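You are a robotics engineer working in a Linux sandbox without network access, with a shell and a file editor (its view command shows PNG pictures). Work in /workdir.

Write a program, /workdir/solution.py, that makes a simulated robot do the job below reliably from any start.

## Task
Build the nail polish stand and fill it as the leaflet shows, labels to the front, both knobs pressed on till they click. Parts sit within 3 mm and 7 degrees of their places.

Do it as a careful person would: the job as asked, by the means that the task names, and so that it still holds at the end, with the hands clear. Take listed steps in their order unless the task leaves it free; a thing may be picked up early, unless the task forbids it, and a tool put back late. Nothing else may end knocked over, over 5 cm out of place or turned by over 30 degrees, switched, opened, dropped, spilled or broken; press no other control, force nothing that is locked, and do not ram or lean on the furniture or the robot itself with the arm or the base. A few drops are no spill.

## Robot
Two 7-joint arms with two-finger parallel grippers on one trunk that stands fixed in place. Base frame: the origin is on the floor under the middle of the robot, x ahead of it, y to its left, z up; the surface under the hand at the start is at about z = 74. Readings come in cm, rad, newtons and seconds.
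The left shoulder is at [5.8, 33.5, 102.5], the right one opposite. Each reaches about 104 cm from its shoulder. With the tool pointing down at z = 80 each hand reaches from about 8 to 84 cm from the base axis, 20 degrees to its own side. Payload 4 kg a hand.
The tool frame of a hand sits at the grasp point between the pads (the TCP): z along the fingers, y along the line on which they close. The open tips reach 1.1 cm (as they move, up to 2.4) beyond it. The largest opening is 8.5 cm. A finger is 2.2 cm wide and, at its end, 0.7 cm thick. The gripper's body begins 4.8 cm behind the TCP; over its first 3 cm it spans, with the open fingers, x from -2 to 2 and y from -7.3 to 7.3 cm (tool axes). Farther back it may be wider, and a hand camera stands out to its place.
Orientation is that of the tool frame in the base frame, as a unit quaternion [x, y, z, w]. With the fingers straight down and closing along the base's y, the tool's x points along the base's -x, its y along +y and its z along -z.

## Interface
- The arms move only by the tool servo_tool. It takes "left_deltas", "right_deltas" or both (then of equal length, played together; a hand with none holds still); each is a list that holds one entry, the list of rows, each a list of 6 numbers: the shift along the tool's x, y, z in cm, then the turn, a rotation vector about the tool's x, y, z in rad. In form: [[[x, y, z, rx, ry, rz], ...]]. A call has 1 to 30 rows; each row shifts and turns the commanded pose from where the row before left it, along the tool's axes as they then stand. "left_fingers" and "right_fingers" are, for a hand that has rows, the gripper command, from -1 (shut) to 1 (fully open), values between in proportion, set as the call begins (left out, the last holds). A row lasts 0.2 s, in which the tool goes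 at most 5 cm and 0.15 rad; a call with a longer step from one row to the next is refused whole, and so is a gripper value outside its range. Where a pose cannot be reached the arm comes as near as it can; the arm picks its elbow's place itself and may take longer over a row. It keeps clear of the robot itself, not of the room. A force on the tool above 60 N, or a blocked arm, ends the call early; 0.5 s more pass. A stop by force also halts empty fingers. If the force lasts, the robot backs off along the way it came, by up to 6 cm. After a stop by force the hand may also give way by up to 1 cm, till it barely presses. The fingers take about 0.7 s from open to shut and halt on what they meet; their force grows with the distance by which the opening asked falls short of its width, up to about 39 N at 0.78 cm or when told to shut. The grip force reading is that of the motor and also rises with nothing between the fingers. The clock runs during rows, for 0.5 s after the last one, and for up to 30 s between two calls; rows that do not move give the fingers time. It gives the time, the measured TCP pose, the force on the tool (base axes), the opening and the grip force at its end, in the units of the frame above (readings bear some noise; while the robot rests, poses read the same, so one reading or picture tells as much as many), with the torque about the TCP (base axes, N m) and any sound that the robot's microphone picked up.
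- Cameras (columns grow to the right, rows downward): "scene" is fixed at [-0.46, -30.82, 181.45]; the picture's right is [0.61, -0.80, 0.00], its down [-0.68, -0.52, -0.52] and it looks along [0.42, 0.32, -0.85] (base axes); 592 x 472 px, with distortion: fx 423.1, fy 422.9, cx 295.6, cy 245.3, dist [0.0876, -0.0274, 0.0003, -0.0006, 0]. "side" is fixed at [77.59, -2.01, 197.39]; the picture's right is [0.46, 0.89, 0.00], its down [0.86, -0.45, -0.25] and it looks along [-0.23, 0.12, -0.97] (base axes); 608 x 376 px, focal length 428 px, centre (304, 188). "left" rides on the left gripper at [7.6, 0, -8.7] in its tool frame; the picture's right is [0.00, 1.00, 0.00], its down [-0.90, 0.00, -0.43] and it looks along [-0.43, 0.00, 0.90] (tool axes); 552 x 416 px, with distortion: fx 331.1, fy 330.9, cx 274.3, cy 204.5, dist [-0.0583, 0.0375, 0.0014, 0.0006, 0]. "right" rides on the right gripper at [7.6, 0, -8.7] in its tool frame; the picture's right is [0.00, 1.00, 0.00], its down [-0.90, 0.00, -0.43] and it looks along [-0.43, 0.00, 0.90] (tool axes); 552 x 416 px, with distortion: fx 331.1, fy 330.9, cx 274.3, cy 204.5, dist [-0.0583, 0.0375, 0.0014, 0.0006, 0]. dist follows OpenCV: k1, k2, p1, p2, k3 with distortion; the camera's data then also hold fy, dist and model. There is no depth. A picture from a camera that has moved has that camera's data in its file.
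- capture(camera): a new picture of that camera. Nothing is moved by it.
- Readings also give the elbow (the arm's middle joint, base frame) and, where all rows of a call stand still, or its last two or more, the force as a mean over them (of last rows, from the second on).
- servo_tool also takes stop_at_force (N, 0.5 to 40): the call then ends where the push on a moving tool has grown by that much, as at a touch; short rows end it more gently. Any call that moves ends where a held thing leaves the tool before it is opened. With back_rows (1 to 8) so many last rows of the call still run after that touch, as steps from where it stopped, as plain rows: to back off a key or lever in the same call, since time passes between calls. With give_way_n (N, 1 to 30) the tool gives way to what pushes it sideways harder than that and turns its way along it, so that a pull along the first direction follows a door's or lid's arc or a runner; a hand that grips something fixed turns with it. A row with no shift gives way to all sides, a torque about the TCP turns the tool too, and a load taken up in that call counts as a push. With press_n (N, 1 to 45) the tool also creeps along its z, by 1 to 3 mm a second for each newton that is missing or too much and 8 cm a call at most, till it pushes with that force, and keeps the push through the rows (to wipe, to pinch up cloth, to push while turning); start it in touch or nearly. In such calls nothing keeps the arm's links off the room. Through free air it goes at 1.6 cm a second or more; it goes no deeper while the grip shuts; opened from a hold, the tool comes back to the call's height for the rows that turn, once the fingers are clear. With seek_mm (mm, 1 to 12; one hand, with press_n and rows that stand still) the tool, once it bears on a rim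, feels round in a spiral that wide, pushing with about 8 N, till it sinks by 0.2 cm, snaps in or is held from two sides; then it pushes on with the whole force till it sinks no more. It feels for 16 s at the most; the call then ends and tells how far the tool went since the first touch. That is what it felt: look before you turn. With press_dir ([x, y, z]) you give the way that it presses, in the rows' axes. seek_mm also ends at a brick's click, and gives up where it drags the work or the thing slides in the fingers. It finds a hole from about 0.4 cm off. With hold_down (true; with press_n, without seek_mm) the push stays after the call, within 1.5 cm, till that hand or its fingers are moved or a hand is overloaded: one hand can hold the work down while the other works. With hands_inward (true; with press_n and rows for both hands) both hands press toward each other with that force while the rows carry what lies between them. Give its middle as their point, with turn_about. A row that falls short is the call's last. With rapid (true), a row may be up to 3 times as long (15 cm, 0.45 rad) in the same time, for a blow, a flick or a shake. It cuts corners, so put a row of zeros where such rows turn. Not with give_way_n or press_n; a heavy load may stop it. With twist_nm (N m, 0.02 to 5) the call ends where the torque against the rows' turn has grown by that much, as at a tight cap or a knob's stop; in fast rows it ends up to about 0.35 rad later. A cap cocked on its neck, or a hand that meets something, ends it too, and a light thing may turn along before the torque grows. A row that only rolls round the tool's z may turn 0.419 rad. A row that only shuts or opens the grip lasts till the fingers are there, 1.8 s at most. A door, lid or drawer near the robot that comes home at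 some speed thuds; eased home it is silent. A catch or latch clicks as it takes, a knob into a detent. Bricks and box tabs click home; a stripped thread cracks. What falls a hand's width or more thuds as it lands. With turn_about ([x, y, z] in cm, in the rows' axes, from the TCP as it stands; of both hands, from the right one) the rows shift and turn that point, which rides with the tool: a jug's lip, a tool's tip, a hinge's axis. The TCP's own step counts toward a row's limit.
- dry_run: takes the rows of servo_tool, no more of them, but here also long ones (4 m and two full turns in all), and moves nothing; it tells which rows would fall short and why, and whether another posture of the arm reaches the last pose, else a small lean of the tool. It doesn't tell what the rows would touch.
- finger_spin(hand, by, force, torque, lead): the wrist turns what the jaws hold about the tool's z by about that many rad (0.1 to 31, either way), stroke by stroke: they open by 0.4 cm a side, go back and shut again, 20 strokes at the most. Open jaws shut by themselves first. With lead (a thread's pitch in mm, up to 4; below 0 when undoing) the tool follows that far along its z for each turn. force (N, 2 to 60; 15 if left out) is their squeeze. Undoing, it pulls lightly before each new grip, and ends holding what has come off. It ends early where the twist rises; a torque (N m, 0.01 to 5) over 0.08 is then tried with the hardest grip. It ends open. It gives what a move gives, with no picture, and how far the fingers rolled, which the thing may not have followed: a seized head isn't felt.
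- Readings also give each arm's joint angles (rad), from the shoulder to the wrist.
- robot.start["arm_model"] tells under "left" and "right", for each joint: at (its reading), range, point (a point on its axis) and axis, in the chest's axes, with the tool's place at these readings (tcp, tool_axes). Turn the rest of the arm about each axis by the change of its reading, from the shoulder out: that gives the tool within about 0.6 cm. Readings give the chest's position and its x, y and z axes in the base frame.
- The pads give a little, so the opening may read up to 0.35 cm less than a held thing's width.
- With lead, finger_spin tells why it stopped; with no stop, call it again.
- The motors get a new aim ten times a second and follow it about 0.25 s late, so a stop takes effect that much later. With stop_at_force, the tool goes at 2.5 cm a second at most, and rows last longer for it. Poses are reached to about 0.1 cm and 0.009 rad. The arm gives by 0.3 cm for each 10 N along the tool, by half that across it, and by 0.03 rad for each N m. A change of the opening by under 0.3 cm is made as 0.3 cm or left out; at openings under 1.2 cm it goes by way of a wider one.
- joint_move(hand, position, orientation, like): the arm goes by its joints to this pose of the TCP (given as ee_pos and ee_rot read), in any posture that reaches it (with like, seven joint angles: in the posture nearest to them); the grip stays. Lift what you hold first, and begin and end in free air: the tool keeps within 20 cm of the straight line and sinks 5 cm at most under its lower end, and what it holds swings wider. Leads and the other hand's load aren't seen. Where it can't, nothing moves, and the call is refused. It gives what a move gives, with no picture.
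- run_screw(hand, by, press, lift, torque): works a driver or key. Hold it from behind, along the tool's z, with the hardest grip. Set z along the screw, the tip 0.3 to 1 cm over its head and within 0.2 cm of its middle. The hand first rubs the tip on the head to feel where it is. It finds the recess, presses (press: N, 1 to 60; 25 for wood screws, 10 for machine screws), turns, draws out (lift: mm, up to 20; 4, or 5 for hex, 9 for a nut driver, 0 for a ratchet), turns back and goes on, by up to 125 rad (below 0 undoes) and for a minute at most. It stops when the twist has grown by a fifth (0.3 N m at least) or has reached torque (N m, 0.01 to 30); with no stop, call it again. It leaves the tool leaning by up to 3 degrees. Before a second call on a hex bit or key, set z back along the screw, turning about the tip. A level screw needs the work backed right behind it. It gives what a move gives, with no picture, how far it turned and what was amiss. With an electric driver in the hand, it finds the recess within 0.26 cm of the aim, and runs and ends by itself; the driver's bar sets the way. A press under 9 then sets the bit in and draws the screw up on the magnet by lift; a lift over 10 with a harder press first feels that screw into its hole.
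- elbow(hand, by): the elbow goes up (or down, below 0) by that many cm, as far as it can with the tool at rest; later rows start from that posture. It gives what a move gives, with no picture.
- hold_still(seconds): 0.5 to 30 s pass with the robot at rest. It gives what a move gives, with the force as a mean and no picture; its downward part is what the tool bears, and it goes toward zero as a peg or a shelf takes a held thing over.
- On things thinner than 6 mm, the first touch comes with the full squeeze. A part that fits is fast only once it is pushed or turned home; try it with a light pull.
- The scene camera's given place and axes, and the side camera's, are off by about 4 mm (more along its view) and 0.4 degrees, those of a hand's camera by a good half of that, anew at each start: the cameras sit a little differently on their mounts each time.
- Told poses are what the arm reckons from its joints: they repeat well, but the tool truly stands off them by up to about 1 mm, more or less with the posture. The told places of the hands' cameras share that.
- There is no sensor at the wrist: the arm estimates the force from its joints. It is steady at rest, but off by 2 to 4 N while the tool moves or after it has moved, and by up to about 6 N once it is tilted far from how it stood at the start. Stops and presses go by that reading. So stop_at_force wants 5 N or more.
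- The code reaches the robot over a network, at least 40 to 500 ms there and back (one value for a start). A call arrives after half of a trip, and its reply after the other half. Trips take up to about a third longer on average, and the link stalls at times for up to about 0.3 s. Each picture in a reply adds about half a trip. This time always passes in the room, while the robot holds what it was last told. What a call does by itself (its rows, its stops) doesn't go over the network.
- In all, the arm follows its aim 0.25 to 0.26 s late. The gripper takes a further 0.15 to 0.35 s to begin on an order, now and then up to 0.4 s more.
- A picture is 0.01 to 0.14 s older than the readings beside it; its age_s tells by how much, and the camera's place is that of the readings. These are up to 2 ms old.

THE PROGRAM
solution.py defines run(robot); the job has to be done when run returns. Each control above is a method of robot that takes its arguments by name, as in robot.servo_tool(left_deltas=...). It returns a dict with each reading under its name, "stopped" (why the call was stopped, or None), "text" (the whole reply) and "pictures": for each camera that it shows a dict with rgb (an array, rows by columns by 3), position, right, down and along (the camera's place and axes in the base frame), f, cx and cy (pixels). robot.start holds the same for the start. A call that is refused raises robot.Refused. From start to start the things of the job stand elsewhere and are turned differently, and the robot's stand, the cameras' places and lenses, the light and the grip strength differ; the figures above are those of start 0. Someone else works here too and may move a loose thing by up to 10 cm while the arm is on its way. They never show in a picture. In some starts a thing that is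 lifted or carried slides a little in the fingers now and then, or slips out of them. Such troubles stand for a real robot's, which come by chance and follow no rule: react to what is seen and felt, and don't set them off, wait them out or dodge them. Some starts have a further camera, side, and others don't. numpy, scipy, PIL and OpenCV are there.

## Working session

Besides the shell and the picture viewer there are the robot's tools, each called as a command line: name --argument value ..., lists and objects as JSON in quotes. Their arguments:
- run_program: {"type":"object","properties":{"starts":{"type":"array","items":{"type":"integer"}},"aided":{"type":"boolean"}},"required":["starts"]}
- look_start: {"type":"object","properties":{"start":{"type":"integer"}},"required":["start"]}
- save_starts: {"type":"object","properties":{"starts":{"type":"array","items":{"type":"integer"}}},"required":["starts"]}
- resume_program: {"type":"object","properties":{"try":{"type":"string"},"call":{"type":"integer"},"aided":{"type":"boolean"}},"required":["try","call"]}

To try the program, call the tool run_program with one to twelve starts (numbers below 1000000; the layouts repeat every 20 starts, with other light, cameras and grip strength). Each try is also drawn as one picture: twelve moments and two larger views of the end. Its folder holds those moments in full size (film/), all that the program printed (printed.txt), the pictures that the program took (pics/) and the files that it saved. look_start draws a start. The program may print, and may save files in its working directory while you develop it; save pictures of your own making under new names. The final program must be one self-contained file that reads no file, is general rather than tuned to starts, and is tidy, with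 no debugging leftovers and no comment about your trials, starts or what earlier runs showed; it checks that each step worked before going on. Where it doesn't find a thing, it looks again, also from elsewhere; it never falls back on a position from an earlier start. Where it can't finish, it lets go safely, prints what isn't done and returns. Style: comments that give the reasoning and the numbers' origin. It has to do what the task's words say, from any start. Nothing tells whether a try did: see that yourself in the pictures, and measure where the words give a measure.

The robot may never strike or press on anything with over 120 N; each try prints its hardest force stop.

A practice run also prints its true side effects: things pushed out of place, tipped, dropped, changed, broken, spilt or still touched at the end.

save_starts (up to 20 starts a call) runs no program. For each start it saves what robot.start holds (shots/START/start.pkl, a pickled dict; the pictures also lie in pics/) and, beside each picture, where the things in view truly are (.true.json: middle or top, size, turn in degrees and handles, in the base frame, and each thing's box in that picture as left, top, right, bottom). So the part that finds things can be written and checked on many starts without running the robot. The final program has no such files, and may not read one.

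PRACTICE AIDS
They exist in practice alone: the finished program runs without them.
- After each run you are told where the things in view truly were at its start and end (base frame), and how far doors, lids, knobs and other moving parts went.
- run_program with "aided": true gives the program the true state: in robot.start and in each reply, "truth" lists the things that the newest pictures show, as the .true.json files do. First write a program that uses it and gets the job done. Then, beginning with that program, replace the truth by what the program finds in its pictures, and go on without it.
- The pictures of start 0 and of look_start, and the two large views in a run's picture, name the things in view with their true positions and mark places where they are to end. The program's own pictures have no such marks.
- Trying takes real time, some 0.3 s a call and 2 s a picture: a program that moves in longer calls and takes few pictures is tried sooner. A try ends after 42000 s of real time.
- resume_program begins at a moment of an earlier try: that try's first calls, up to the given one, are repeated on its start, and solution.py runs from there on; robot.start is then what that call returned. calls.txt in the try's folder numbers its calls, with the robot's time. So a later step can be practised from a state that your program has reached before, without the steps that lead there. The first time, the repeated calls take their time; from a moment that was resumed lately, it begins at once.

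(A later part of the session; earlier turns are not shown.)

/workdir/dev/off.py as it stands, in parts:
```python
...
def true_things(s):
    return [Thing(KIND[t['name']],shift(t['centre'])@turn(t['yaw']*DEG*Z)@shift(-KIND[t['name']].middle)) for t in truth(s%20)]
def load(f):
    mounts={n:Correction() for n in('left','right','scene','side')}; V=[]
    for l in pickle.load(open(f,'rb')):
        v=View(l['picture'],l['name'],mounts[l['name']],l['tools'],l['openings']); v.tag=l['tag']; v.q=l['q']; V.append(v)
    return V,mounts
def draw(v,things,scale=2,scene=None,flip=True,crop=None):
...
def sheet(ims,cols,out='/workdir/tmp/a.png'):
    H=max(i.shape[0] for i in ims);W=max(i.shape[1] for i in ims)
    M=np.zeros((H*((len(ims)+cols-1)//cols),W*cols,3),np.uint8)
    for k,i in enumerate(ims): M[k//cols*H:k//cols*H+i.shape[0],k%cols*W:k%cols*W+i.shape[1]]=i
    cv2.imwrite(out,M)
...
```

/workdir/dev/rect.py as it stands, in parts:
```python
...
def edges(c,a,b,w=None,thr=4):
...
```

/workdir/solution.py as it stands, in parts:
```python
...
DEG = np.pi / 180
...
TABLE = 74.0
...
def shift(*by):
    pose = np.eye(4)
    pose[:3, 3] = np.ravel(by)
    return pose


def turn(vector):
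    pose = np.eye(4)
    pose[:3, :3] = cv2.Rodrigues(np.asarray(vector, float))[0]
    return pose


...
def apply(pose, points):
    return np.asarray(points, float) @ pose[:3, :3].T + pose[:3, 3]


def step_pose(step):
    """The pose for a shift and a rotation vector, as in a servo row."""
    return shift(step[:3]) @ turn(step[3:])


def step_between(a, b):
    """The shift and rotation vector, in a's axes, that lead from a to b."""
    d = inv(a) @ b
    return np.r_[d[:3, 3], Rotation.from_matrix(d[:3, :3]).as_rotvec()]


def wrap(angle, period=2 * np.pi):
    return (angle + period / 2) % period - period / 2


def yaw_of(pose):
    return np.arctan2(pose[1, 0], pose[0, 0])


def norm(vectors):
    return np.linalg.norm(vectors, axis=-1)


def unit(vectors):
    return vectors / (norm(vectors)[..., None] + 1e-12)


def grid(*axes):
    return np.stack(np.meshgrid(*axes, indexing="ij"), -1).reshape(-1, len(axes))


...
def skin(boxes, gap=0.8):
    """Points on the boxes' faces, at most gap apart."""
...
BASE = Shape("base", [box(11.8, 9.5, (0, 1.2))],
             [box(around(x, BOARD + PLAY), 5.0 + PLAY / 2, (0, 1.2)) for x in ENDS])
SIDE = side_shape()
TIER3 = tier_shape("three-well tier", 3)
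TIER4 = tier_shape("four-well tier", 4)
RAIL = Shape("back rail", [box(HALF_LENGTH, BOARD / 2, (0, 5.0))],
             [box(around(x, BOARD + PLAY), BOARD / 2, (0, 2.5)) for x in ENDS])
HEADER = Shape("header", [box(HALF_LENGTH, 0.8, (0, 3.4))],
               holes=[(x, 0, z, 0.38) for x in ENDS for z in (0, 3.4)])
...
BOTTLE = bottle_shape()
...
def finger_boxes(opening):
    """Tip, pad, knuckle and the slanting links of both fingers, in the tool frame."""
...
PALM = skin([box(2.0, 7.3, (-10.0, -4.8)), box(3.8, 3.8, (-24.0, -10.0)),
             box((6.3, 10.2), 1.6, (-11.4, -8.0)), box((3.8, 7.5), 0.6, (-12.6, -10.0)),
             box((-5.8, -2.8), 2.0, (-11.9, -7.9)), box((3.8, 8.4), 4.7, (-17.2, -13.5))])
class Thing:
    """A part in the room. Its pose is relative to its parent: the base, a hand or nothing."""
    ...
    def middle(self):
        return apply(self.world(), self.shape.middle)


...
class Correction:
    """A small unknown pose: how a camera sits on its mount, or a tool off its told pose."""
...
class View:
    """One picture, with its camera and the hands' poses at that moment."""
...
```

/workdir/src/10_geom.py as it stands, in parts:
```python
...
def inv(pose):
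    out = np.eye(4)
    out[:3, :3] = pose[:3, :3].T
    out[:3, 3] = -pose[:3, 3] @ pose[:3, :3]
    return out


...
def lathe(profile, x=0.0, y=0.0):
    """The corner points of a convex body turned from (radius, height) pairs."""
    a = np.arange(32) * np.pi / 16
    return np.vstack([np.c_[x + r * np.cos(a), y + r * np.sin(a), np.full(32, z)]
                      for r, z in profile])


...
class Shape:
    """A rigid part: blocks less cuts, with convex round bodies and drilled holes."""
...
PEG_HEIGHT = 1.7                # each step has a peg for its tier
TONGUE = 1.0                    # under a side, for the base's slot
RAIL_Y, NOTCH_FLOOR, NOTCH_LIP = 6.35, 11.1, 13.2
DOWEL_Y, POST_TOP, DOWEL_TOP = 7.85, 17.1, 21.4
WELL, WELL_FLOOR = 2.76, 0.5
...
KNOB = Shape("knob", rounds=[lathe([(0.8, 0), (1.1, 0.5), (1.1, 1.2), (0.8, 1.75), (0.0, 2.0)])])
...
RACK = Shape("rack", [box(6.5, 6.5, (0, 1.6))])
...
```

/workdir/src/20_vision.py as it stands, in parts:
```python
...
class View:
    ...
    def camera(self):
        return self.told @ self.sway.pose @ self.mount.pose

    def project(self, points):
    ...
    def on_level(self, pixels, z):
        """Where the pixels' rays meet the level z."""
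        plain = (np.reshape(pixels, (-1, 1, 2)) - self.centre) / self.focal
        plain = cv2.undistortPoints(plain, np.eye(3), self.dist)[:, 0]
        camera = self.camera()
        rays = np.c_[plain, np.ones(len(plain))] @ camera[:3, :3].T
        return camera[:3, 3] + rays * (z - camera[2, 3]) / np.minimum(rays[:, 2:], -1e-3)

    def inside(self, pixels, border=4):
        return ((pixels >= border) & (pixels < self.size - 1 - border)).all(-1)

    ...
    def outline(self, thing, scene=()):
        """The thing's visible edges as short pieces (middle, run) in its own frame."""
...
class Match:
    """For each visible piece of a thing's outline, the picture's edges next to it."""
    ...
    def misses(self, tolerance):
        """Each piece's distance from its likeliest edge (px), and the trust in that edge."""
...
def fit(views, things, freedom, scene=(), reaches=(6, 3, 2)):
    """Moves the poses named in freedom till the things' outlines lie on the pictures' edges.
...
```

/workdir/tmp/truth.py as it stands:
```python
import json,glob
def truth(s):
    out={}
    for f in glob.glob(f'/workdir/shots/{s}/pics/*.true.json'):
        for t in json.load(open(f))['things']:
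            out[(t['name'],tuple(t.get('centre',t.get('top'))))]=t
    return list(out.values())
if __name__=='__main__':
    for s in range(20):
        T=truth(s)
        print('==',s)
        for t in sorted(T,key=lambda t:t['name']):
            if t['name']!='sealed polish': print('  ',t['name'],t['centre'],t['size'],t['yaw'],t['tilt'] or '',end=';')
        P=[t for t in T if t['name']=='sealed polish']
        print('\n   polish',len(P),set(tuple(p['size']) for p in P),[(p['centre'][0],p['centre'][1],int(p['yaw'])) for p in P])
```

```bash
cd /workdir && cat > src/30_arm.py <<'E'
# ---------------------------------------------------------------- arms

STILL = [0.0] * 6


class Trouble(Exception):
    """A step did not work out; it may be tried again."""


def tool_pose(point, heading, lean=0.0):
    """Fingers down, the camera looking toward heading; with lean, the tips point that way too."""
    return shift(point) @ turn(heading * Z) @ turn((np.pi - lean) * Y)


def hand_points(opening):
    return np.vstack([PALM, skin(finger_boxes(opening))])


class Relief:
    """The height of whatever stands on the table, each thing widened by a margin."""

    CORNER, CELL, CELLS = np.array([0.0, -90.0]), 0.1, np.array([1100, 1800])

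    def __init__(self, things, margin):
        self.heights = np.full(self.CELLS[::-1], TABLE, np.float32)
        wider = np.outer((-margin, margin), (1, 1, 0))
        solids = []
        for thing in things:
            pose = thing.world()
            solids += [apply(pose, grid(*(b + wider @ np.abs(pose[:3, :3]) ** 2).T)) for b in thing.shape.boxes]
        for corners in sorted(solids, key=lambda c: c[:, 2].max()):
            cv2.fillConvexPoly(self.heights, cv2.convexHull(self._cells(corners)), corners[:, 2].max())

    def _cells(self, points):
        return np.clip((points[:, :2] - self.CORNER) / self.CELL, 0, self.CELLS - 1).astype(np.int32)

    def lack(self, points):
        """By how much the points would have to rise to clear everything."""
        x, y = self._cells(points).T
        return (self.heights[y, x] - points[:, 2]).max()


def arch_over(heights):
    """The lowest curve without dips that stays above the heights."""
    n, out = len(heights), np.array(heights, float)
    for i in range(n - 1):
        out[i + 1] = out[i] + max((out[i + 1:] - out[i]) / np.arange(1, n - i))
    return out


class Arm:
    """One arm: the pose that it was last told, how far its wrist is wound, and its load."""

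    def __init__(self, cell, name):
        self.cell, self.name = cell, name
        self.sign = 1 if name == "left" else -1
        self.shoulder = np.array([5.8, 33.5 * self.sign, 102.5])
        self.rest = tool_pose((40, 46 * self.sign, 108), 20 * DEG * self.sign, -15 * DEG)
        self.aim, self.heading = self.world(), 0.0
        self.load = None

    def read(self, what):
        return self.cell.readings[f"{self.name}_{what}"]

    def world(self, view=None):
        if view is not None:
            return view.tools[self.name]
        return shift(self.read("ee_pos")) @ turn(Rotation.from_quat(self.read("ee_rot")).as_rotvec())

    # A course is (x, y, z, heading, two tilts). Its heading counts whole turns, because the
    # last joint stops just short of a full one: at the heading that points from the shoulder.

    def course(self, pose, near):
        axis = np.cross(-Z, pose[:3, 2])
        tilt = unit(axis) * np.arctan2(norm(axis), -pose[2, 2])
        heading = near + wrap(yaw_of(turn(-tilt) @ pose) + np.pi - near)
        return np.r_[pose[:3, 3], heading, apply(turn(-heading * Z), tilt)[:2]]

    @staticmethod
    def pose(course):
        return shift(course[:3]) @ turn(course[3] * Z) @ turn(np.r_[course[4:], 0]) @ turn(np.pi * Y)

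    def winding(self, course):
        x, y, _ = course[:3] - self.shoulder
        return self.sign * (course[3] - np.arctan2(y, x))

    def unwound(self, pose):
        """The pose's course within the wrist's range; the elbow can make up 25 degrees."""
        course = self.course(pose, self.heading)
        while self.winding(course) < -25 * DEG:
            course[3] += 2 * np.pi * self.sign
        while self.winding(course) > 345 * DEG:
            course[3] -= 2 * np.pi * self.sign
        return course

    def rows(self, courses, stride):
        """Servo rows through the courses, at most stride cm and 0.14 rad each."""
        marks = [self.course(self.aim, self.heading)]
        for course in courses:
            way = course - marks[-1]
            count = int(max(norm(way[:3]) / stride, (abs(way[3]) + norm(way[4:])) / 0.14) - 1e-6) + 1
            marks += list(np.linspace(marks[-1], course, count + 1)[1:])
        poses = [self.pose(m) for m in marks]
        return [step_between(a, b).tolist() for a, b in zip(poses, poses[1:])], np.array(marks)

    def follow(self, courses, stride=4.5, **options):
        """Goes through the courses. Returns why it stopped early, or None."""
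        rows, marks = self.rows(courses, stride)
        for first in range(0, len(rows), 30):
            stopped = self.cell.call("servo_tool", **{f"{self.name}_deltas": [rows[first:first + 30]]}, **options)
            passed = marks[first:first + 31]
            now = passed[-1]
            if stopped:
                # The commanded pose stays on the rows' line, as far along as the tool got.
                line = np.linspace(passed[:-1], passed[1:], 100).reshape(-1, 6)
                off = line - self.course(self.world(), self.heading)
                off[:, 3:] = 10 * wrap(off[:, 3:])
                now = line[np.argmin(norm(off))]
            self.aim, self.heading = self.pose(now), now[3]
            if stopped:
                return stopped
        return None

    def move(self, *poses, **options):
        return self.follow([self.course(p, self.heading) for p in poses], **options)

    def grip(self, opening):
        command = float(np.clip(opening / 4.25 - 1, -1, 1))
        self.cell.call("servo_tool", **{f"{self.name}_deltas": [[STILL]], f"{self.name}_fingers": command})

    def points(self):
        """The hand and its load as points in the tool frame."""
        points = hand_points(self.read("grip_width"))
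        return points if self.load is None else np.vstack([points, apply(self.load.pose, self.load.shape.skin)])

    def route(self, pose, clearance=1.2):
        """Courses that lead straight up, over everything on the way and straight down to the pose."""
        start, end = self.course(self.aim, self.heading), self.unwound(pose)
        count = int(max(norm((end - start)[:2]) / 1.0, norm((end - start)[3:]) / 0.04) / 3) + 1
        line = np.linspace(start, end, 3 * count + 1)
        relief, points = Relief(self.cell.obstacles(), clearance), self.points()
        line[:, 2] = arch_over([c[2] + max(0, relief.lack(apply(self.pose(c), points)) + clearance) for c in line])
        # The arm cuts corners by its delay, so it waits at both.
        return [line[0], line[0], *line[::3], line[-1], line[-1], end]

    def travel(self, pose):
        stopped = self.follow(self.route(pose))
        if stopped:
            raise Trouble(stopped)


class Cell:
    """The robot with its cameras, and all that is known to stand on the table."""

    def __init__(self, robot):
        self.robot, self.readings = robot, robot.start
        self.left, self.right = self.arms = Arm(self, "left"), Arm(self, "right")
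        self.mounts = {arm.name: Correction() for arm in self.arms}
        self.things = []

    def call(self, control, **arguments):
        self.readings = getattr(self.robot, control)(**arguments)
        return self.readings["stopped"]

    def obstacles(self):
        return [t for t in self.things if t.parent not in self.arms]

    def look(self, arm):
        picture = self.robot.capture(camera=arm.name)["pictures"][arm.name]
        return View(picture, arm.name, self.mounts[arm.name], {a.name: a.world() for a in self.arms},
                    {a.name: a.read("grip_width") for a in self.arms})


E
cat > dev/aid.py <<'E'
# ---- development aids (never part of the final program)
import pickle,time,sys
np.set_printoptions(precision=3,suppress=True,linewidth=200,floatmode='fixed')
KIND={'stand base':BASE,'stepped side':SIDE,'back rail':RAIL,'header sign':HEADER,'three-well tier':TIER3,'four-well tier':TIER4,'sealed polish':BOTTLE}
LOG=[]; TAG=['']; _TXT=[]
def note(*a):
    _TXT.append(' '.join(str(x) for x in a))
def save_log(extra=None):
    pickle.dump(LOG,open('log.pkl','wb')); open('notes.txt','w').write('\n'.join(_TXT)+'\n')
def sv(a,b=None):
    s=step_between(np.eye(4),a) if b is None else step_between(a,b)
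    return np.r_[s[:3],s[3:]/DEG]
def from_truth(T):
    return [Thing(KIND[t['name']],shift(t['centre'])@turn(t['yaw']*DEG*Z)@shift(-KIND[t['name']].middle)) for t in T if t['name'] in KIND]
def dump_things(c):
    return [(t.shape.name,t.colour,t.pose.copy(),None if t.parent is None else t.parent.name if t.parent in c.arms else 'base') for t in c.things]
def _look(s,arm):
    r=s.robot.capture(camera=arm.name); p=r['pictures'][arm.name]
    d=dict(tag=TAG[0],picture=p,name=arm.name,tools={a.name:a.world() for a in s.arms},openings={a.name:a.read('grip_width') for a in s.arms},q=arm.read('joint angles'),truth=r.get('truth'),things=dump_things(s),mounts={k:m.pose.copy() for k,m in s.mounts.items()})
    LOG.append(d); note('  pic',len(LOG)-1,arm.name,TAG[0])
    v=View(p,arm.name,s.mounts[arm.name],d['tools'],d['openings']); v.index=len(LOG)-1
    return v
Cell.look=_look
E
cat > dev/e6.py <<'E'
def eye_pose(t,dist,hd,lean):
    T=tool_pose((0,0,0),hd,lean); return shift(t-apply(T,np.array([7.55,0,-8.7])+dist*np.array([-np.sin(14*DEG),0,np.cos(14*DEG)])))@T
def jm(c,a,P,like):
    c.call('joint_move',hand=a.name,position=P[:3,3].tolist(),orientation=Rotation.from_matrix(P[:3,:3]).as_quat().tolist(),like=list(like))
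    a.aim=P; a.heading=a.course(P,0)[3]
    note('jm',a.name,sv(P,a.world()),a.read('joint angles'),a.read('elbow'),c.readings['clock'],c.readings['stopped'])
def run(robot):
  try:
    c=Cell(robot); c.things=from_truth(robot.start['truth']); L,R=c.arms
    g=lambda S:[t for t in c.things if t.shape is S]
    for a in c.arms: jm(c,a,a.rest,[-0.75,0.4,-0.6,1.37,0.18,1.7,2.9])
    note(c.readings['text'])
    rs=np.random.RandomState(0)
    for i in range(6):
        jm(c,L,L.aim@step_pose(np.r_[rs.randn(3)*.04,rs.randn(3)*.003]),L.read('joint angles'))
        if i>2:
            L.move(shift(0,0,-1)@L.aim,shift(0,0,-1)@L.aim,stride=.2); note('  down',sv(L.aim,L.world()))
    def shot(a,t,dist,hd,lean,tag):
        P=eye_pose(t,dist,hd*DEG,lean*DEG)
        lack=Relief(c.obstacles(),1.5).lack(apply(P,a.points()))+1.5
        if lack>0: P=shift(0,0,lack)@P
        rt=a.route(P)
        for r in rt[:-1]: r[2]=max(r[2],100)
        st=a.follow(rt+[rt[-1]]); TAG[0]=tag
        note(tag,hd,lean,round(lack,1),sv(P,a.world()),round(a.winding(a.course(P,a.heading))/DEG),a.read('joint angles'),a.read('elbow'),st)
        c.look(a)
    for a in c.arms:
        for y in(46,23,0):
            a.travel(tool_pose((40,y*a.sign,108),(10 if y>40 else 0)*DEG*a.sign,-15*DEG)); TAG[0]='survey'; c.look(a)
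        B=g(BASE)[0].middle()
        for hd,lean,dist in((0,0,33),(90,0,34),(180,0,33),(135,-15,35),(0,-10,20),(0,15,25)): shot(a,B,dist,hd*a.sign,lean,'cal')
        if a is L:
            s=sorted(g(SIDE),key=lambda t:t.pose[1,3]); h=yaw_of(s[0].pose)/DEG+90
            for p,dist,hd,lean in(((0,-3,5),24,0,0),((0,3,10),24,0,15),((0,-3,5),22,90,30),((0,5,13),22,90,35),((0,2,10),24,45,25),((0,7,16),22,0,35),((0,6,13),22,135,15),((-6,0,5),28,-90+360,20),((-8,-6,3),22,0,10),((-8,-5,3),22,-60,25)):
                shot(a,apply(s[0].pose,p),dist,h+hd,lean,'rack')
        else:
            for t in g(TIER4)+g(TIER3)[:1]:
                for dist,hd,lean in((22,0,0),(22,-90,0),(22,0,20),(22,-180,10)): shot(a,t.middle(),dist,hd,lean,'tier')
            t=min(g(BOTTLE),key=lambda t:t.pose[0,3])
            for dist,hd,lean in((20,0,0),(20,-90,0),(22,-180,20),(22,-135,35),(22,-90,35)): shot(a,t.middle(),dist,hd,lean,'bottle')
        a.travel(a.rest)
  finally: save_log()
E
cat src/*.py dev/aid.py dev/e6.py > solution.py; python3 -c "
exec(open('solution.py').read())"
```

```text
(no output)
```

run_program --starts '[0]' --aided true

```text
start 0: the program ran to its end; ended at 204 s after 103 calls; force stops 0; side effects: none; picture: runs/009_start0/film.png
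truly, at the start (base frame, cm): stand base middle [53.7, 6.0, 74.6], turned -87.0 degrees; stepped side middle [55.8, 23.0, 85.4], turned -86.0 degrees; stepped side middle [55.5, 27.0, 85.4], turned -86.0 degrees; back rail middle [55.0, 31.5, 77.0], turned 4.0 degrees; header sign middle [51.6, 46.1, 75.7], turned -170.0 degrees; three-well tier middle [45.1, -23.8, 74.7], turned -95.0 degrees; sealed polish middle [33.0, -35.2, 77.8], turned -105.0 degrees; sealed polish middle [37.2, -24.6, 77.8], turned -78.0 degrees; sealed polish middle [32.4, -14.3, 77.8], turned 90.0 degrees; four-well tier middle [64.8, -31.1, 74.7], turned 93.0 degrees; sealed polish middle [37.1, -11.6, 77.8], turned -92.0 degrees; sealed polish middle [34.8, 0.2, 77.8], turned 121.0 degrees; sealed polish middle [37.5, -32.5, 77.8], turned -85.0 degrees; sealed polish middle [31.9, -29.1, 77.8], turned -95.0 degrees; three-well tier middle [56.4, -22.5, 74.7], turned 86.0 degrees; sealed polish middle [39.8, -2.8, 77.8], turned -89.0 degrees
truly, at the end (base frame, cm): stand base middle [53.7, 6.0, 74.6], turned -87.0 degrees; stepped side middle [55.8, 23.0, 85.4], turned -86.0 degrees; stepped side middle [55.5, 27.0, 85.4], turned -86.0 degrees; back rail middle [55.0, 31.5, 77.0], turned 4.0 degrees; header sign middle [51.6, 46.1, 75.7], turned -170.0 degrees; three-well tier middle [45.1, -23.8, 74.7], turned -95.0 degrees; sealed polish middle [33.0, -35.2, 77.8], turned -105.0 degrees; sealed polish middle [37.2, -24.6, 77.8], turned -78.0 degrees; sealed polish middle [32.4, -14.3, 77.8], turned 90.0 degrees; four-well tier middle [64.8, -31.1, 74.7], turned 93.0 degrees; sealed polish middle [37.1, -11.6, 77.8], turned -92.0 degrees; sealed polish middle [34.8, 0.2, 77.8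], turned 121.0 degrees; sealed polish middle [37.5, -32.5, 77.8], turned -85.0 degrees; sealed polish middle [31.9, -29.1, 77.8], turned -95.0 degrees; three-well tier middle [56.4, -22.5, 74.7], turned 86.0 degrees; sealed polish middle [39.8, -2.8, 77.8], turned -89.0 degrees
```

```bash
cd /workdir && grep -v pic $(ls -d runs/* | tail -1)/notes.txt | cut -c1-330
```

```text
jm left [-0.002  0.073 -0.011 -0.148 -0.093 -0.236] [-0.796, 0.393, -0.654, 1.377, 0.187, 1.707, 2.939] [16.5, 44.7, 141.49] 2.1 None
jm right [ 0.015 -0.067 -0.027  0.102  0.032 -0.131] [-0.768, 0.384, -0.607, 1.375, 0.171, 1.707, 2.962] [16.61, -44.22, 141.6] 4.4 None
clock: 4.4
left_ee_pos: [39.98, 46.02, 108.01]
left_ee_rot: [-0.174, 0.976, -0.021, -0.128]
left_force: [0.1, -0.6, 1.7]
left_moment: [0.01, 0.04, -0.17]
left_grip_width: 8.53
left_grasp_force: 0.1
left_joint angles: [-0.794, 0.393, -0.654, 1.377, 0.187, 1.707, 2.937]
left_elbow: [16.5, 44.7, 141.49]
right_ee_pos: [39.97, -46.06, 108.03]
right_ee_rot: [0.171, 0.977, 0.022, -0.129]
right_force: [-0.2, 0.8, -0.3]
right_moment: [0.14, 0.27, -0.08]
right_grip_width: 8.53
right_grasp_force: 0.2
right_joint angles: [-0.768, 0.384, -0.607, 1.375, 0.171, 1.707, 2.962]
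right_elbow: [16.61, -44.22, 141.6]
chest position: [0.0, 0.01, 102.49]
chest axes: [[1.0, -0.0001, 0.0], [0.0001, 1.0, 0.0], [0.0, 0.0, 1.0]]
jm left [ 0.029 -0.014 -0.043 -0.008 -0.200  0.115] [-0.801, 0.394, -0.656, 1.375, 0.18, 1.71, 2.944] [16.51, 44.79, 141.51] 5.2 None
jm left [-0.017 -0.020 -0.031 -0.079 -0.225 -0.135] [-0.801, 0.394, -0.656, 1.375, 0.18, 1.71, 2.944] [16.51, 44.79, 141.51] 6.0 None
jm left [-0.060 -0.019 -0.052  0.104  0.152 -0.089] [-0.799, 0.401, -0.654, 1.368, 0.178, 1.719, 2.944] [16.7, 45.01, 141.4] 6.8 None
jm left [ 0.029 -0.009 -0.005 -0.008  0.003  0.038] [-0.799, 0.4, -0.654, 1.368, 0.178, 1.721, 2.944] [16.71, 44.91, 141.38] 7.6 None
  down [-0.001 -0.019 -0.003 -0.008  0.003  0.038]
jm left [ 0.015  0.004  0.016  0.024 -0.260 -0.214] [-0.801, 0.401, -0.654, 1.398, 0.18, 1.689, 2.943] [16.72, 45.0, 141.4] 10.3 None
  down [ 0.009 -0.021 -0.007  0.024 -0.260 -0.214]
jm left [ 0.015 -0.033  0.022  0.364 -0.200 -0.242] [-0.803, 0.407, -0.653, 1.422, 0.182, 1.662, 2.939] [16.81, 45.21, 141.31] 12.9 None
  down [ 0.035 -0.030 -0.014  0.364 -0.200 -0.242]
cal 0 0 -20.2 [ 0.037  0.010 -0.000  0.115 -0.000 -0.000] 30 [0.164, 0.709, -0.705, 1.208, 0.445, 1.375, 2.311] [32.81, 29.3, 134.69] None
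cal 90 0 -21.1 [ 0.035  0.040 -0.010 -0.243  0.081 -0.000] 120 [0.347, 0.651, -0.342, 1.155, 0.206, 1.37, 0.904] [30.0, 24.9, 136.1] None
cal 180 0 -20.2 [-0.013  0.000 -0.080  0.000  0.229  0.115] 210 [0.518, 0.625, 0.016, 1.194, -0.009, 1.321, -0.501] [27.62, 21.32, 136.61] None
cal 135 -15 -21.2 [ 0.004  0.000 -0.033  0.286  0.071 -0.114] 163 [0.278, 0.33, -0.202, 1.681, -0.016, 0.887, 0.33] [19.19, 29.8, 142.31] None
cal 0 -10 -6.8 [ 0.027  0.020 -0.043 -0.208 -0.130 -0.248] 28 [0.206, 1.035, -0.604, 0.976, 0.422, 1.4, 2.443] [41.41, 26.31, 124.31] None
cal 0 15 -12.0 [-0.058 -0.060 -0.040 -0.129  0.053 -0.099] 31 [0.274, 0.59, -0.543, 1.682, 0.646, 0.838, 2.012] [28.5, 27.31, 137.6] None
rack 4.0 0 -7.8 [-0.009 -0.049 -0.053 -0.115 -0.004 -0.128] 16 [-0.175, 0.613, -0.635, 1.477, 0.379, 1.178, 2.552] [29.39, 37.8, 137.11] None
rack 4.0 15 -11.0 [-0.002 -0.019 -0.040 -0.062  0.165 -0.037] 16 [-0.195, 0.443, -0.641, 1.599, 0.447, 0.981, 2.491] [23.29, 37.12, 140.59] None
rack 94.0 30 -13.6 [ 0.023  0.018 -0.064 -0.165 -0.020 -0.235] 112 [0.469, 0.764, -0.168, 1.29, 0.515, 1.471, 0.737] [32.19, 20.4, 132.91] None
rack 94.0 35 -21.2 [-0.038  0.017 -0.050 -0.011 -0.023  0.007] 110 [0.49, 0.935, -0.112, 0.728, 0.59, 1.84, 0.983] [36.11, 17.52, 127.5] None
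rack 49.0 25 -13.8 [-0.020  0.030 -0.027  0.050  0.033 -0.151] 65 [0.293, 0.469, -0.344, 1.574, 0.649, 1.154, 1.405] [24.21, 28.13, 140.11] None
rack 4.0 35 -13.8 [ 0.010 -0.044 -0.022 -0.331 -0.064 -0.102] 15 [-0.084, 0.236, -0.496, 1.895, 0.703, 0.579, 2.192] [15.38, 34.38, 143.5] None
rack 139.0 15 -2.0 [ 0.062 -0.009 -0.035 -0.164 -0.158 -0.123] 150 [0.22, 0.909, -0.08, 0.599, 0.182, 1.871, 0.469] [38.49, 26.29, 128.39] None
rack 274.0 20 -15.7 [-0.015 -0.024  0.027  0.076  0.042 -0.292] 273 [-0.087, 0.52, 0.257, 1.477, -0.485, 1.286, -1.161] [26.92, 35.41, 138.89] None
rack 4.0 10 -7.2 [ 0.001 -0.017 -0.029  0.096  0.021 -0.263] 8 [-0.435, 0.442, -0.688, 1.934, 0.48, 0.74, 2.548] [21.7, 40.99, 140.7] None
rack -56.0 25 -7.7 [-0.025 -0.032  0.081  0.126 -0.220 -0.325] 304 [-0.117, 0.384, 0.258, 2.039, -0.784, 0.785, -1.234] [21.8, 35.41, 141.41] None
cal 0 0 -20.2 [-0.013  0.050 -0.050  0.000  0.229  0.000] 40 [0.452, 0.878, -0.665, 0.85, 0.492, 1.539, 2.206] [35.19, -19.62, 129.71] None
cal -90 0 -21.1 [ 0.065  0.020 -0.050  0.162 -0.000 -0.162] 130 [0.569, 0.845, -0.356, 0.785, 0.264, 1.545, 0.756] [32.68, -16.6, 130.61] None
cal -180 0 -20.2 [ 0.007 -0.080  0.010  0.115 -0.115 -0.115] 219 [0.66, 0.817, -0.049, 0.833, 0.033, 1.492, -0.695] [30.61, -14.6, 131.29] None
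cal -135 -15 -21.2 [ 0.037 -0.007 -0.076 -0.161 -0.258  0.175] 174 [0.492, 0.476, -0.257, 1.461, 0.12, 0.962, 0.021] [23.19, -24.42, 139.9] None
cal 0 -10 -6.8 [  3.462  -0.400 -14.913  -2.382   0.377  11.427] 37 [0.578, 1.185, -0.6, 0.019, 0.445, 2.061, 2.286] [38.89, -12.41, 118.7] None
cal 0 15 -12.0 [-8.807 -0.390 -8.815 -0.180 24.830 11.927] 41 [0.578, 1.171, -0.599, 0.019, 0.443, 2.063, 2.283] [38.71, -12.49, 119.2] None
tier 0 0 -9.4 [  9.548  36.680 -13.773  -2.069   9.541  11.725] 2 [0.571, 1.161, -0.6, 0.037, 0.442, 2.051, 2.281] [38.71, -12.8, 119.6] None
tier -90 0 -10.1 [ 38.818  -7.260 -14.613   4.914   8.775 -77.835] 90 [0.569, 1.147, -0.6, 0.035, 0.44, 2.053, 2.278] [38.51, -12.9, 120.1] None
tier 0 20 -9.1 [ -0.628  36.430 -16.250  -1.009  28.423  12.305] 2 [0.571, 1.14, -0.597, 0.019, 0.44, 2.063, 2.285] [38.39, -13.01, 120.39] None
tier -180 10 -9.4 [  -9.681  -36.480  -13.889   -2.461    5.574 -161.513] 182 [0.567, 1.127, -0.592, 0.049, 0.436, 2.046, 2.159] [38.31, -13.2, 120.8] None
tier 0 0 -9.4 [-7.392 30.520 -3.693 -3.442  8.146  5.393] 13 [0.403, 1.026, -0.679, 0.787, 0.421, 1.504, 2.194] [39.21, -19.6, 124.58] None
tier -90 0 -3.9 [30.708  7.220 -3.863  8.273  3.569  5.110] 101 [0.403, 0.911, -0.518, 0.976, 0.26, 1.391, 0.674] [36.6, -20.61, 128.5] None
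tier 0 20 -7.4 [-8.477 30.950 -1.474 -1.450  8.148  6.315] 15 [0.454, 0.768, -0.66, 1.33, 0.675, 1.091, 1.808] [32.29, -20.89, 133.0] None
tier -180 10 -9.4 [   4.754  -29.950  -17.541  -14.933   -5.016 -107.701] 194 [0.766, 1.025, 0.127, 0.218, 0.017, 2.054, 1.222] [32.31, -8.41, 124.22] None
bottle 0 0 -4.4 [-16.938  33.520  -4.394  10.528  -2.991  57.183] 9 [0.782, 0.883, 0.112, 0.873, 0.023, 1.534, 1.433] [29.51, -10.4, 129.1] None
bottle -90 0 -4.4 [ 37.102  15.950  -4.364  -2.876 -10.490  57.187] 94 [0.929, 0.833, 0.323, 1.002, -0.127, 1.484, -0.099] [25.21, -8.29, 130.6] None
bottle -180 20 -6.0 [  9.360 -36.200 -18.310 -11.071  13.010  -7.752] 189 [0.806, 0.972, 0.209, 0.323, -0.113, 2.051, -0.545] [30.5, -8.3, 126.08] None
bottle -135 35 -9.6 [ 17.165 -13.633 -31.457   4.680  24.211  35.678] 150 [0.787, 0.953, 0.058, 0.33, 0.012, 2.047, -0.576] [30.61, -9.1, 126.79] None
bottle -90 35 -4.9 [ 15.616  16.270 -31.398  22.017  17.043  77.176] 111 [0.794, 0.942, 0.058, 0.326, 0.012, 2.065, -0.583] [30.19, -9.11, 127.19] None
```

```bash
cd /workdir && python3 - <<'E'
import pickle,numpy as np
for s in (0,11):
  d=pickle.load(open(f'shots/{s}/start.pkl','rb'))
  for h in ('left','right'):
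    m=d['arm_model'][h]; P=np.array(m['point']); 
    if s==0: print(m['range'],m['at']);print(P.round(1).tolist(),m['tcp'])
    print([round(float(np.linalg.norm(P[i]-P[j])),2) for i,j in((1,3),(3,5))],np.linalg.norm(P[5]-m['tcp']),P[1])
E
cut -c1-260 runs/009_start0/calls.txt | sed -n '68,74p'
```

```text
[[-3.05433, 3.05433], [-2.19911, 2.19911], [-3.05433, 3.05433], [0.03491, 2.53073], [-3.05433, 3.05433], [-2.04204, 2.04204], [-3.05433, 3.05433]] [-0.33842, 0.40858, -0.795, 1.46433, 0.29304, 1.38998, 2.6735]
[[6.0, 33.0, -12.8], [5.8, 33.5, 0.0], [13.5, 36.9, 19.3], [21.1, 39.1, 38.8], [39.2, 29.3, 35.2], [48.5, 24.6, 33.4], [48.5, 24.6, 16.6]] [48.51, 24.57, 2.4]
[42.08, 31.45] 30.950008077543373 [ 5.82 33.51  0.  ]
[[-3.05433, 3.05433], [-2.19911, 2.19911], [-3.05433, 3.05433], [0.03491, 2.53073], [-3.05433, 3.05433], [-2.04204, 2.04204], [-3.05433, 3.05433]] [-0.47211, 0.73286, -1.07477, 1.37131, 0.63931, 1.40499, 2.55028]
[[6.0, -33.0, -12.8], [5.8, -33.5, 0.0], [18.0, -40.4, 15.6], [30.3, -46.4, 31.6], [47.1, -34.5, 28.6], [55.8, -28.6, 26.8], [55.8, -28.6, 10.1]] [55.8, -28.61, -4.1]
[42.08, 31.44] 30.950006462034867 [  5.76 -33.48   0.  ]
[42.08, 31.44] 30.9500032310176 [ 5.89 33.53  0.  ]
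[42.08, 31.45] 30.95002100160838 [  5.79 -33.5    0.  ]
68 153.6 s servo_tool
69 153.7 s capture
70 155.1 s servo_tool
71 155.2 s capture
72 156.3 s servo_tool
73 156.4 s capture
74 157.8 s servo_tool
```

```bash
cd /workdir
cat >> dev/off.py <<'E'
def plane_ls(views,things,scene):
    keys={};A=[];b=[];W=[]
    for v in views:
        for t in things:
            m=Match(v,t,scene,3)
            if not len(m.points): continue
            pcs=v.outline(t,scene); miss,tr=m.misses(1.5); P=t.world(v)
            for k in range(3):
                pass
            G=np.stack([((v.project(apply(P,m.points+.01*np.eye(3)[k]))-m.pixels)*m.normal).sum(1)/.01 for k in range(3)],1)
            for p,g,e,w in zip(pcs,G,miss,tr*m.weight):
                ax=np.abs(p[3:])>1e-9
                if ax.sum()!=1 or w<.02: continue
                if not any(np.isclose(p[:3],t.shape.edges[:,:3]).all(1)): continue
                r={}
                for k in np.nonzero(~ax)[0]: r[keys.setdefault((int(k),round(float(p[k]),2)),len(keys))]=g[k]
                A.append(r);b.append(e);W.append(w)
    M=np.zeros((len(A),len(keys)))
    for i,r in enumerate(A):
        for j,g in r.items(): M[i,j]=g
    W=np.array(W)/.3**2; H=M.T@(M*W[:,None])+np.eye(len(keys))/.3**2; x=np.linalg.solve(H,M.T@(W*b)); sd=np.sqrt(np.diag(np.linalg.inv(H)))
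    for k in range(3): print(' ','xyz'[k],'  '.join(f'{v}:{v+x[j]:.3f}±{sd[j]*1000:.0f}' for (a,v),j in sorted(keys.items()) if a==k and sd[j]<.1))
E
cat > tmp/c2.py <<'E'
exec(open('/workdir/dev/off.py').read())
V,M=load('runs/009_start0/log.pkl'); T=true_things(0); g=lambda S:[t for t in T if t.shape is S]
base=g(BASE)[0]; W=[v for v in V if v.name=='left']
fr={base:[1,1,.001,0,0,.05],M['left']:[.3]*3+[.006]*3}
fr.update({v.sway:[.03]*3+[.0005]*3 for v in W})
fit(W,[base],fr,T,(8,4,2,2))
S=g(SIDE)+g(RAIL)
fr.update({t:[.2,.2,.2,.01,.03,.03] for t in S}); fr.update({t:[.2,.2,0,0,0,.03] for t in g(HEADER)})
t0=[t.pose for t in S]
print(fit(W,[base]+S+g(HEADER),fr,T,(5,3,2,2)))
for a,t in zip(t0,S): print(sv(a,t.pose),sv(S[0].pose,t.pose))
print(sv(M['left'].pose))
for s in(BASE,SIDE,RAIL,HEADER): print(s.name); plane_ls(W,g(s),T)
R=[v for v in W if v.tag=='rack']
sheet([draw(v,S+[base],1.5,T) for v in (R[0],R[2],R[3],R[9])],2)
E
python3 tmp/c2.py
```

```text
[np.float64(0.9966251492803003), np.float64(0.8706091361728614), np.float64(0.9305154684592698), np.float64(0.9030133875108366), np.float64(0.9891197624186204)]
[-0.059  0.024  0.112 -0.059  0.132 -0.351] [ 0.000  0.000  0.000  0.000  0.000  0.000]
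[-0.039  0.073  0.113 -0.054  0.083 -0.380] [-3.992  0.005 -0.008  0.005 -0.049 -0.030]
[ 0.100  0.021  0.014  0.165 -0.082 -0.405] [-8.497  0.020 -0.317  0.137 -0.084 89.945]
[ 0.189 -0.038  0.046 -0.039  0.018  0.186]
base
  x -11.8:-11.803±1  -9.98:-9.974±2  -9.02:-9.024±2  9.02:9.026±2  9.98:9.977±2  11.8:11.801±2
  y -9.5:-9.500±2  -5.03:-5.023±4  5.03:5.028±6  9.5:9.500±2
  z 0.0:0.047±16  1.2:1.198±2
side
  x -0.45:-0.449±1  0.45:0.451±1
  y -8.5:-8.493±3  -7.1:-7.097±3  -5.3:-5.309±3  -5.0:-4.972±17  -3.9:-3.899±2  -2.5:-2.501±3  -0.7:-0.714±3  0.7:0.699±2  2.1:2.094±3  3.9:3.876±3  5.0:4.976±17  5.3:5.298±2  5.87:5.868±3  6.83:6.850±2  8.9:8.880±2
  z 0.0:0.086±15  1.0:1.028±4  3.2:3.187±3  4.9:4.891±3  6.2:6.191±3  7.9:7.901±3  9.2:9.206±3  10.9:10.908±2  11.1:11.048±8  13.2:13.203±4  17.1:17.062±5
back rail
  x -11.3:-11.294±4  -9.98:-9.997±6  -9.02:-9.022±7  9.02:9.020±14  9.98:9.982±12  11.3:11.299±7
  y -0.45:-0.452±1  0.45:0.452±1
  z 0.0:0.050±7  2.5:2.547±12  5.0:4.997±2
header
  x -11.3:-11.299±9  -9.88:-9.867±30  -9.12:-9.146±35  9.12:9.130±21  9.88:9.901±22  11.3:11.304±5
  y -0.8:-0.805±5  -0.38:-0.384±19  0.38:0.388±19  0.8:0.805±4
  z 0.0:0.074±26  3.4:3.401±5
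```

View /workdir/tmp/a.png

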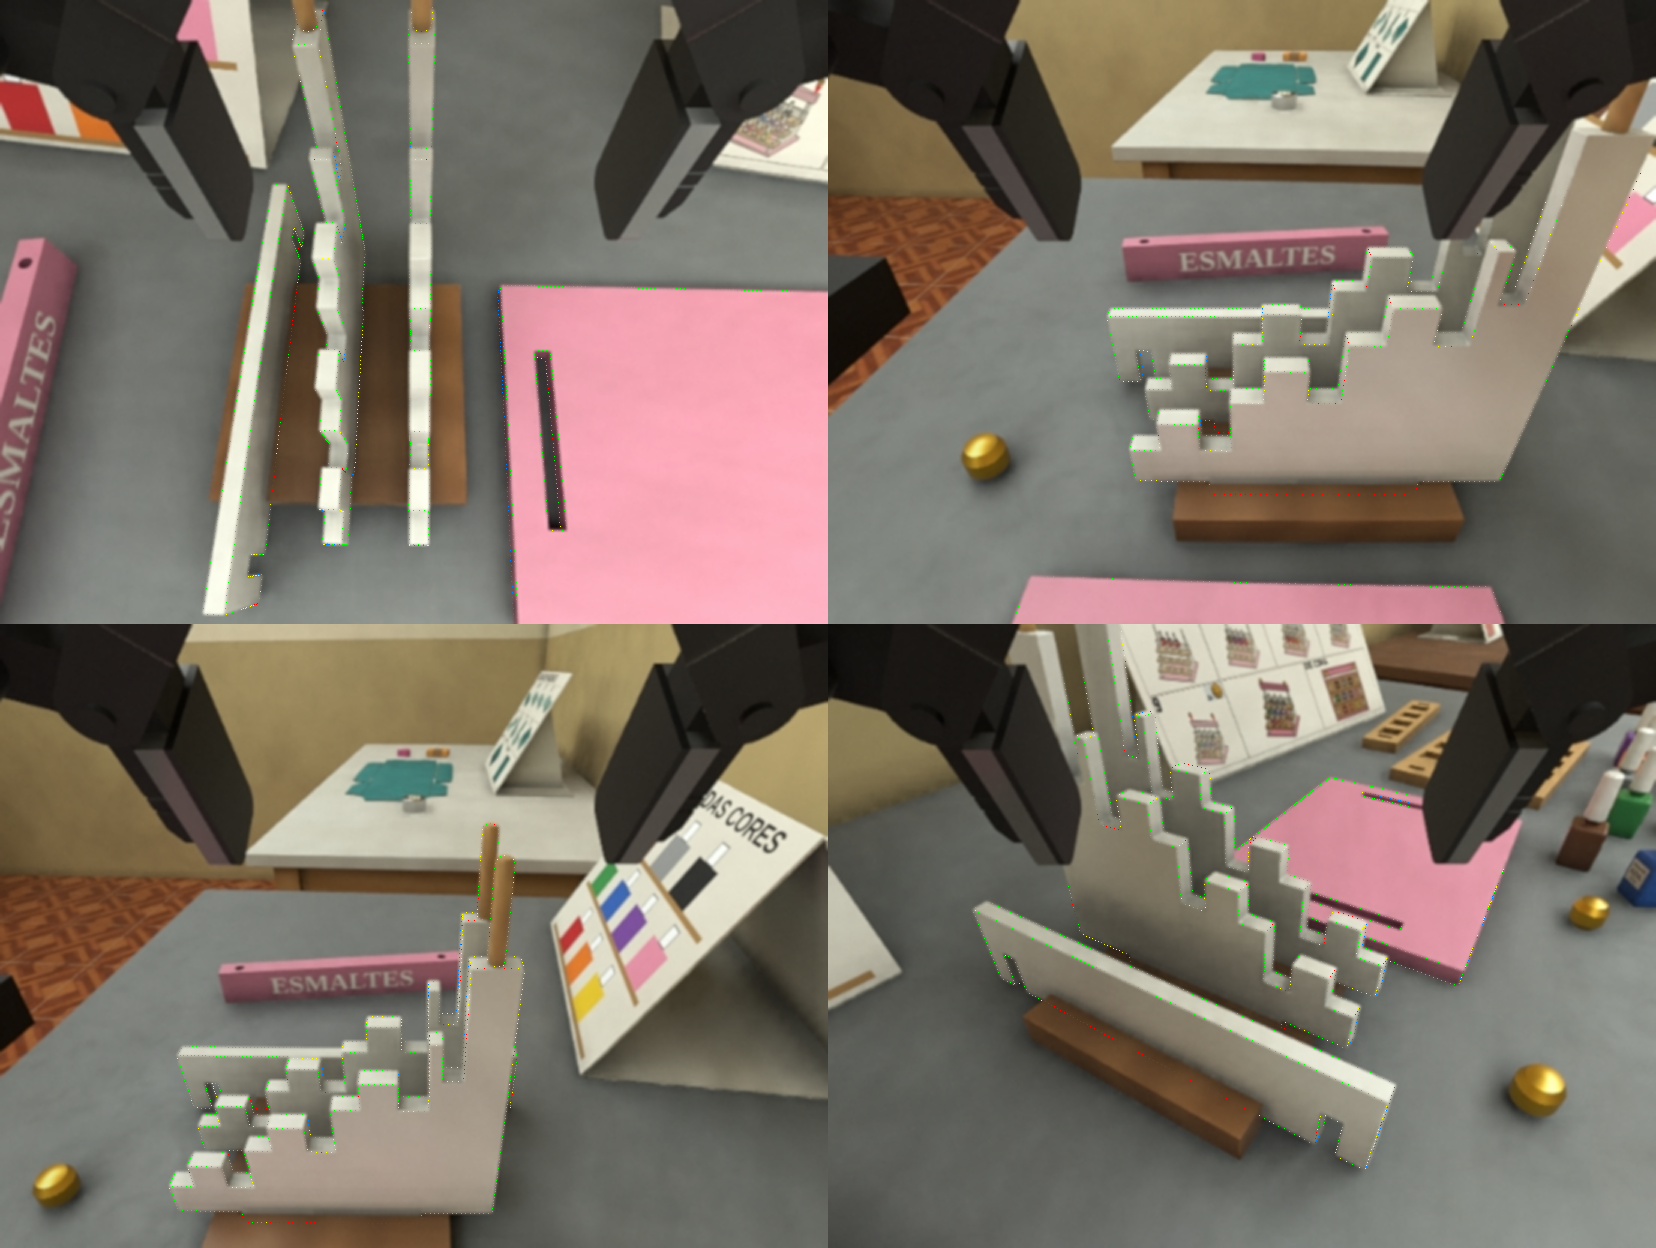

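```bash
cd /workdir && sed -i 's/^STEP_Z = .*/STEP_Z = (3.3, 6.3, 9.3)/; s/^TONGUE = 1.0 /TONGUE = 1.1 /; s/= 6.35, 11.1, 13.2/= 6.35, 11.15, 13.3/; s/= 7.85, 17.1, 21.4/= 7.85, 17.15, 21.4/' src/10_geom.py && cat >> dev/off.py <<'E'
def shape_ls(views,things,scene,make,p,freedom,its=6,reach=4):
    "Gauss-Newton on shape parameters of round things: misses against outline change"
    p=np.array(p,float)
    for it in range(its):
        for t in things: t.shape=make(p)
        if freedom: fit(views,things,{t:freedom for t in things},scene,(reach,))
        A=[];b=[];W=[]
        S=[make(p+.02*np.eye(len(p))[k]) for k in range(len(p))]
        for v in views:
            for t in things:
                s0=t.shape; m=Match(v,t,scene,reach)
                if len(m.points)<8: continue
                miss,tr=m.misses(reach/2); J=[]
                for s in S:
                    t.shape=s; pc=v.outline(t,[]); q=v.project(apply(t.world(v),(pc[:,None,:3]+np.linspace(-.5,.5,5)[:,None]*pc[:,None,3:]).reshape(-1,3)))
                    d=q[None]-m.pixels[:,None]; j=np.argmin(norm(d),1); J.append((d[np.arange(len(j)),j]*m.normal).sum(1)/.02)
                t.shape=s0; A.append(np.array(J).T); b.append(miss); W.append(tr*m.weight)
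        A=np.vstack(A);b=np.concatenate(b);W=np.concatenate(W)
        p+=np.linalg.solve(A.T@(A*W[:,None])+np.eye(len(p))*30,A.T@(W*b))
    print(p,np.sqrt((W*b*b).sum()/W.sum()))
    for t in things: t.shape=make(p)
    return p
def zoom(v,t,things,half=3,size=330,scene=None,at=None):
    c=apply(t.world(v),t.shape.middle if at is None else at); r=half*v.focal[0]/norm(c-v.camera()[:3,3]); p=v.size-1-v.project(c)
    if not v.inside(p): return np.zeros((size,size,3),np.uint8)
    sc=size/2/r; im=draw(v,things,sc,scene); im=cv2.copyMakeBorder(im,size,size,size,size,0); q=(p*sc).astype(int)+size//2
    return np.ascontiguousarray(im[q[1]:q[1]+size,q[0]:q[0]+size])
E
cat >> tmp/c2.py <<'E'
v=R[9]; kn=[Thing(KNOB,shift(*v.on_level(v.size-1-np.array(p)/1.5,75)[0,:2],74)) for p in((1538-828,1090-624),(1590-828,912-624))]
mk=lambda p:Shape('knob',rounds=[lathe([(p[0],0),(p[1],.4),(p[2],.8),(p[3],1.2),(p[4],1.6),(.6,p[5]),(0,p[6])])])
fit(W,kn,{k:[1,1,0,0,0,0] for k in kn},T,(8,5))
shape_ls(W,kn,T,mk,[.8,1.,1.1,1.1,.9,1.85,2.],[1,1,0,0,0,0])
rk=Thing(RACK,S[0].pose@shift(-4.2,0,-.7)); print(fit(W,[rk],{rk:[1,1,0,0,0,.05]},T,(12,8,5,3)),sv(S[0].pose,rk.pose)); plane_ls(W,[rk],T)
dw=[Thing(None,t.pose) for t in S[:2]]
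for t in S[:2]: t.shape.boxes=t.shape.flat_boxes
mk=lambda p:Shape('dowel',rounds=[lathe([(p[0],17.15),(p[1],p[2]),(p[3],p[4])],0,p[5])])
shape_ls(W,dw,T,mk,[.35,.35,21.25,.22,21.4,7.85],None)
sheet([zoom(R[9],kn[0],kn,2),zoom(R[2],kn[0],kn,2),zoom(R[8],kn[0],kn,2),zoom(R[3],dw[0],dw,3),zoom(R[5],dw[0],dw,3),zoom(R[6],dw[0],dw,3),zoom(R[9],rk,[rk],10,scene=T),zoom(R[2],rk,[rk],10,scene=T),zoom(R[0],rk,[rk],10,scene=T),zoom(R[6],rk,[rk],10,scene=T)],5)
E
python3 tmp/c2.py | tail -n +2 | grep -v "^  x -11"
```

```text
[-0.059  0.024  0.014 -0.053  0.127 -0.346] [ 0.000  0.000  0.000  0.000  0.000  0.000]
[-0.039  0.074  0.015 -0.046  0.082 -0.375] [-3.992  0.005 -0.008  0.007 -0.045 -0.029]
[ 0.101  0.020  0.016  0.174 -0.076 -0.401] [-8.496  0.020 -0.217  0.138 -0.064 89.945]
[ 0.189 -0.038  0.048 -0.039  0.019  0.185]
base
  y -9.5:-9.500±2  -5.03:-5.023±4  5.03:5.028±6  9.5:9.499±2
  z 0.0:0.047±16  1.2:1.199±2
side
  x -0.45:-0.449±1  0.45:0.451±1
  y -8.5:-8.493±3  -7.1:-7.096±3  -5.3:-5.309±3  -5.0:-4.972±18  -3.9:-3.899±2  -2.5:-2.501±3  -0.7:-0.715±3  0.7:0.699±2  2.1:2.094±3  3.9:3.876±3  5.0:4.973±18  5.3:5.299±2  5.87:5.868±3  6.83:6.850±2  8.9:8.879±2
  z 0.0:0.118±16  1.1:1.127±4  3.3:3.287±3  5.0:4.992±3  6.3:6.290±3  8.0:8.000±3  9.3:9.304±3  11.0:11.006±2  11.15:11.132±7  13.3:13.302±4  17.15:17.140±4
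back rail
  y -0.45:-0.452±1  0.45:0.452±1
  z 0.0:0.052±7  2.5:2.547±12  5.0:4.997±2
header
  y -0.8:-0.804±5  -0.38:-0.385±19  0.38:0.390±19  0.8:0.805±4
  z 0.0:0.074±25  3.4:3.402±5
[ 0.705  1.032  1.092  1.087  0.875  1.867  2.000] 0.615360591735159
[np.float64(0.6079922682402621)] [-4.077  0.059 -0.700  0.000 -0.000 -0.103]
  x -6.5:-6.387±11  6.5:6.569±4
  y -6.5:-6.536±4  6.5:6.475±5
  z 0.0:0.022±20  1.6:1.739±6
[  0.336   0.357  21.242   0.297  21.461   7.860] 0.3852618707858201
```

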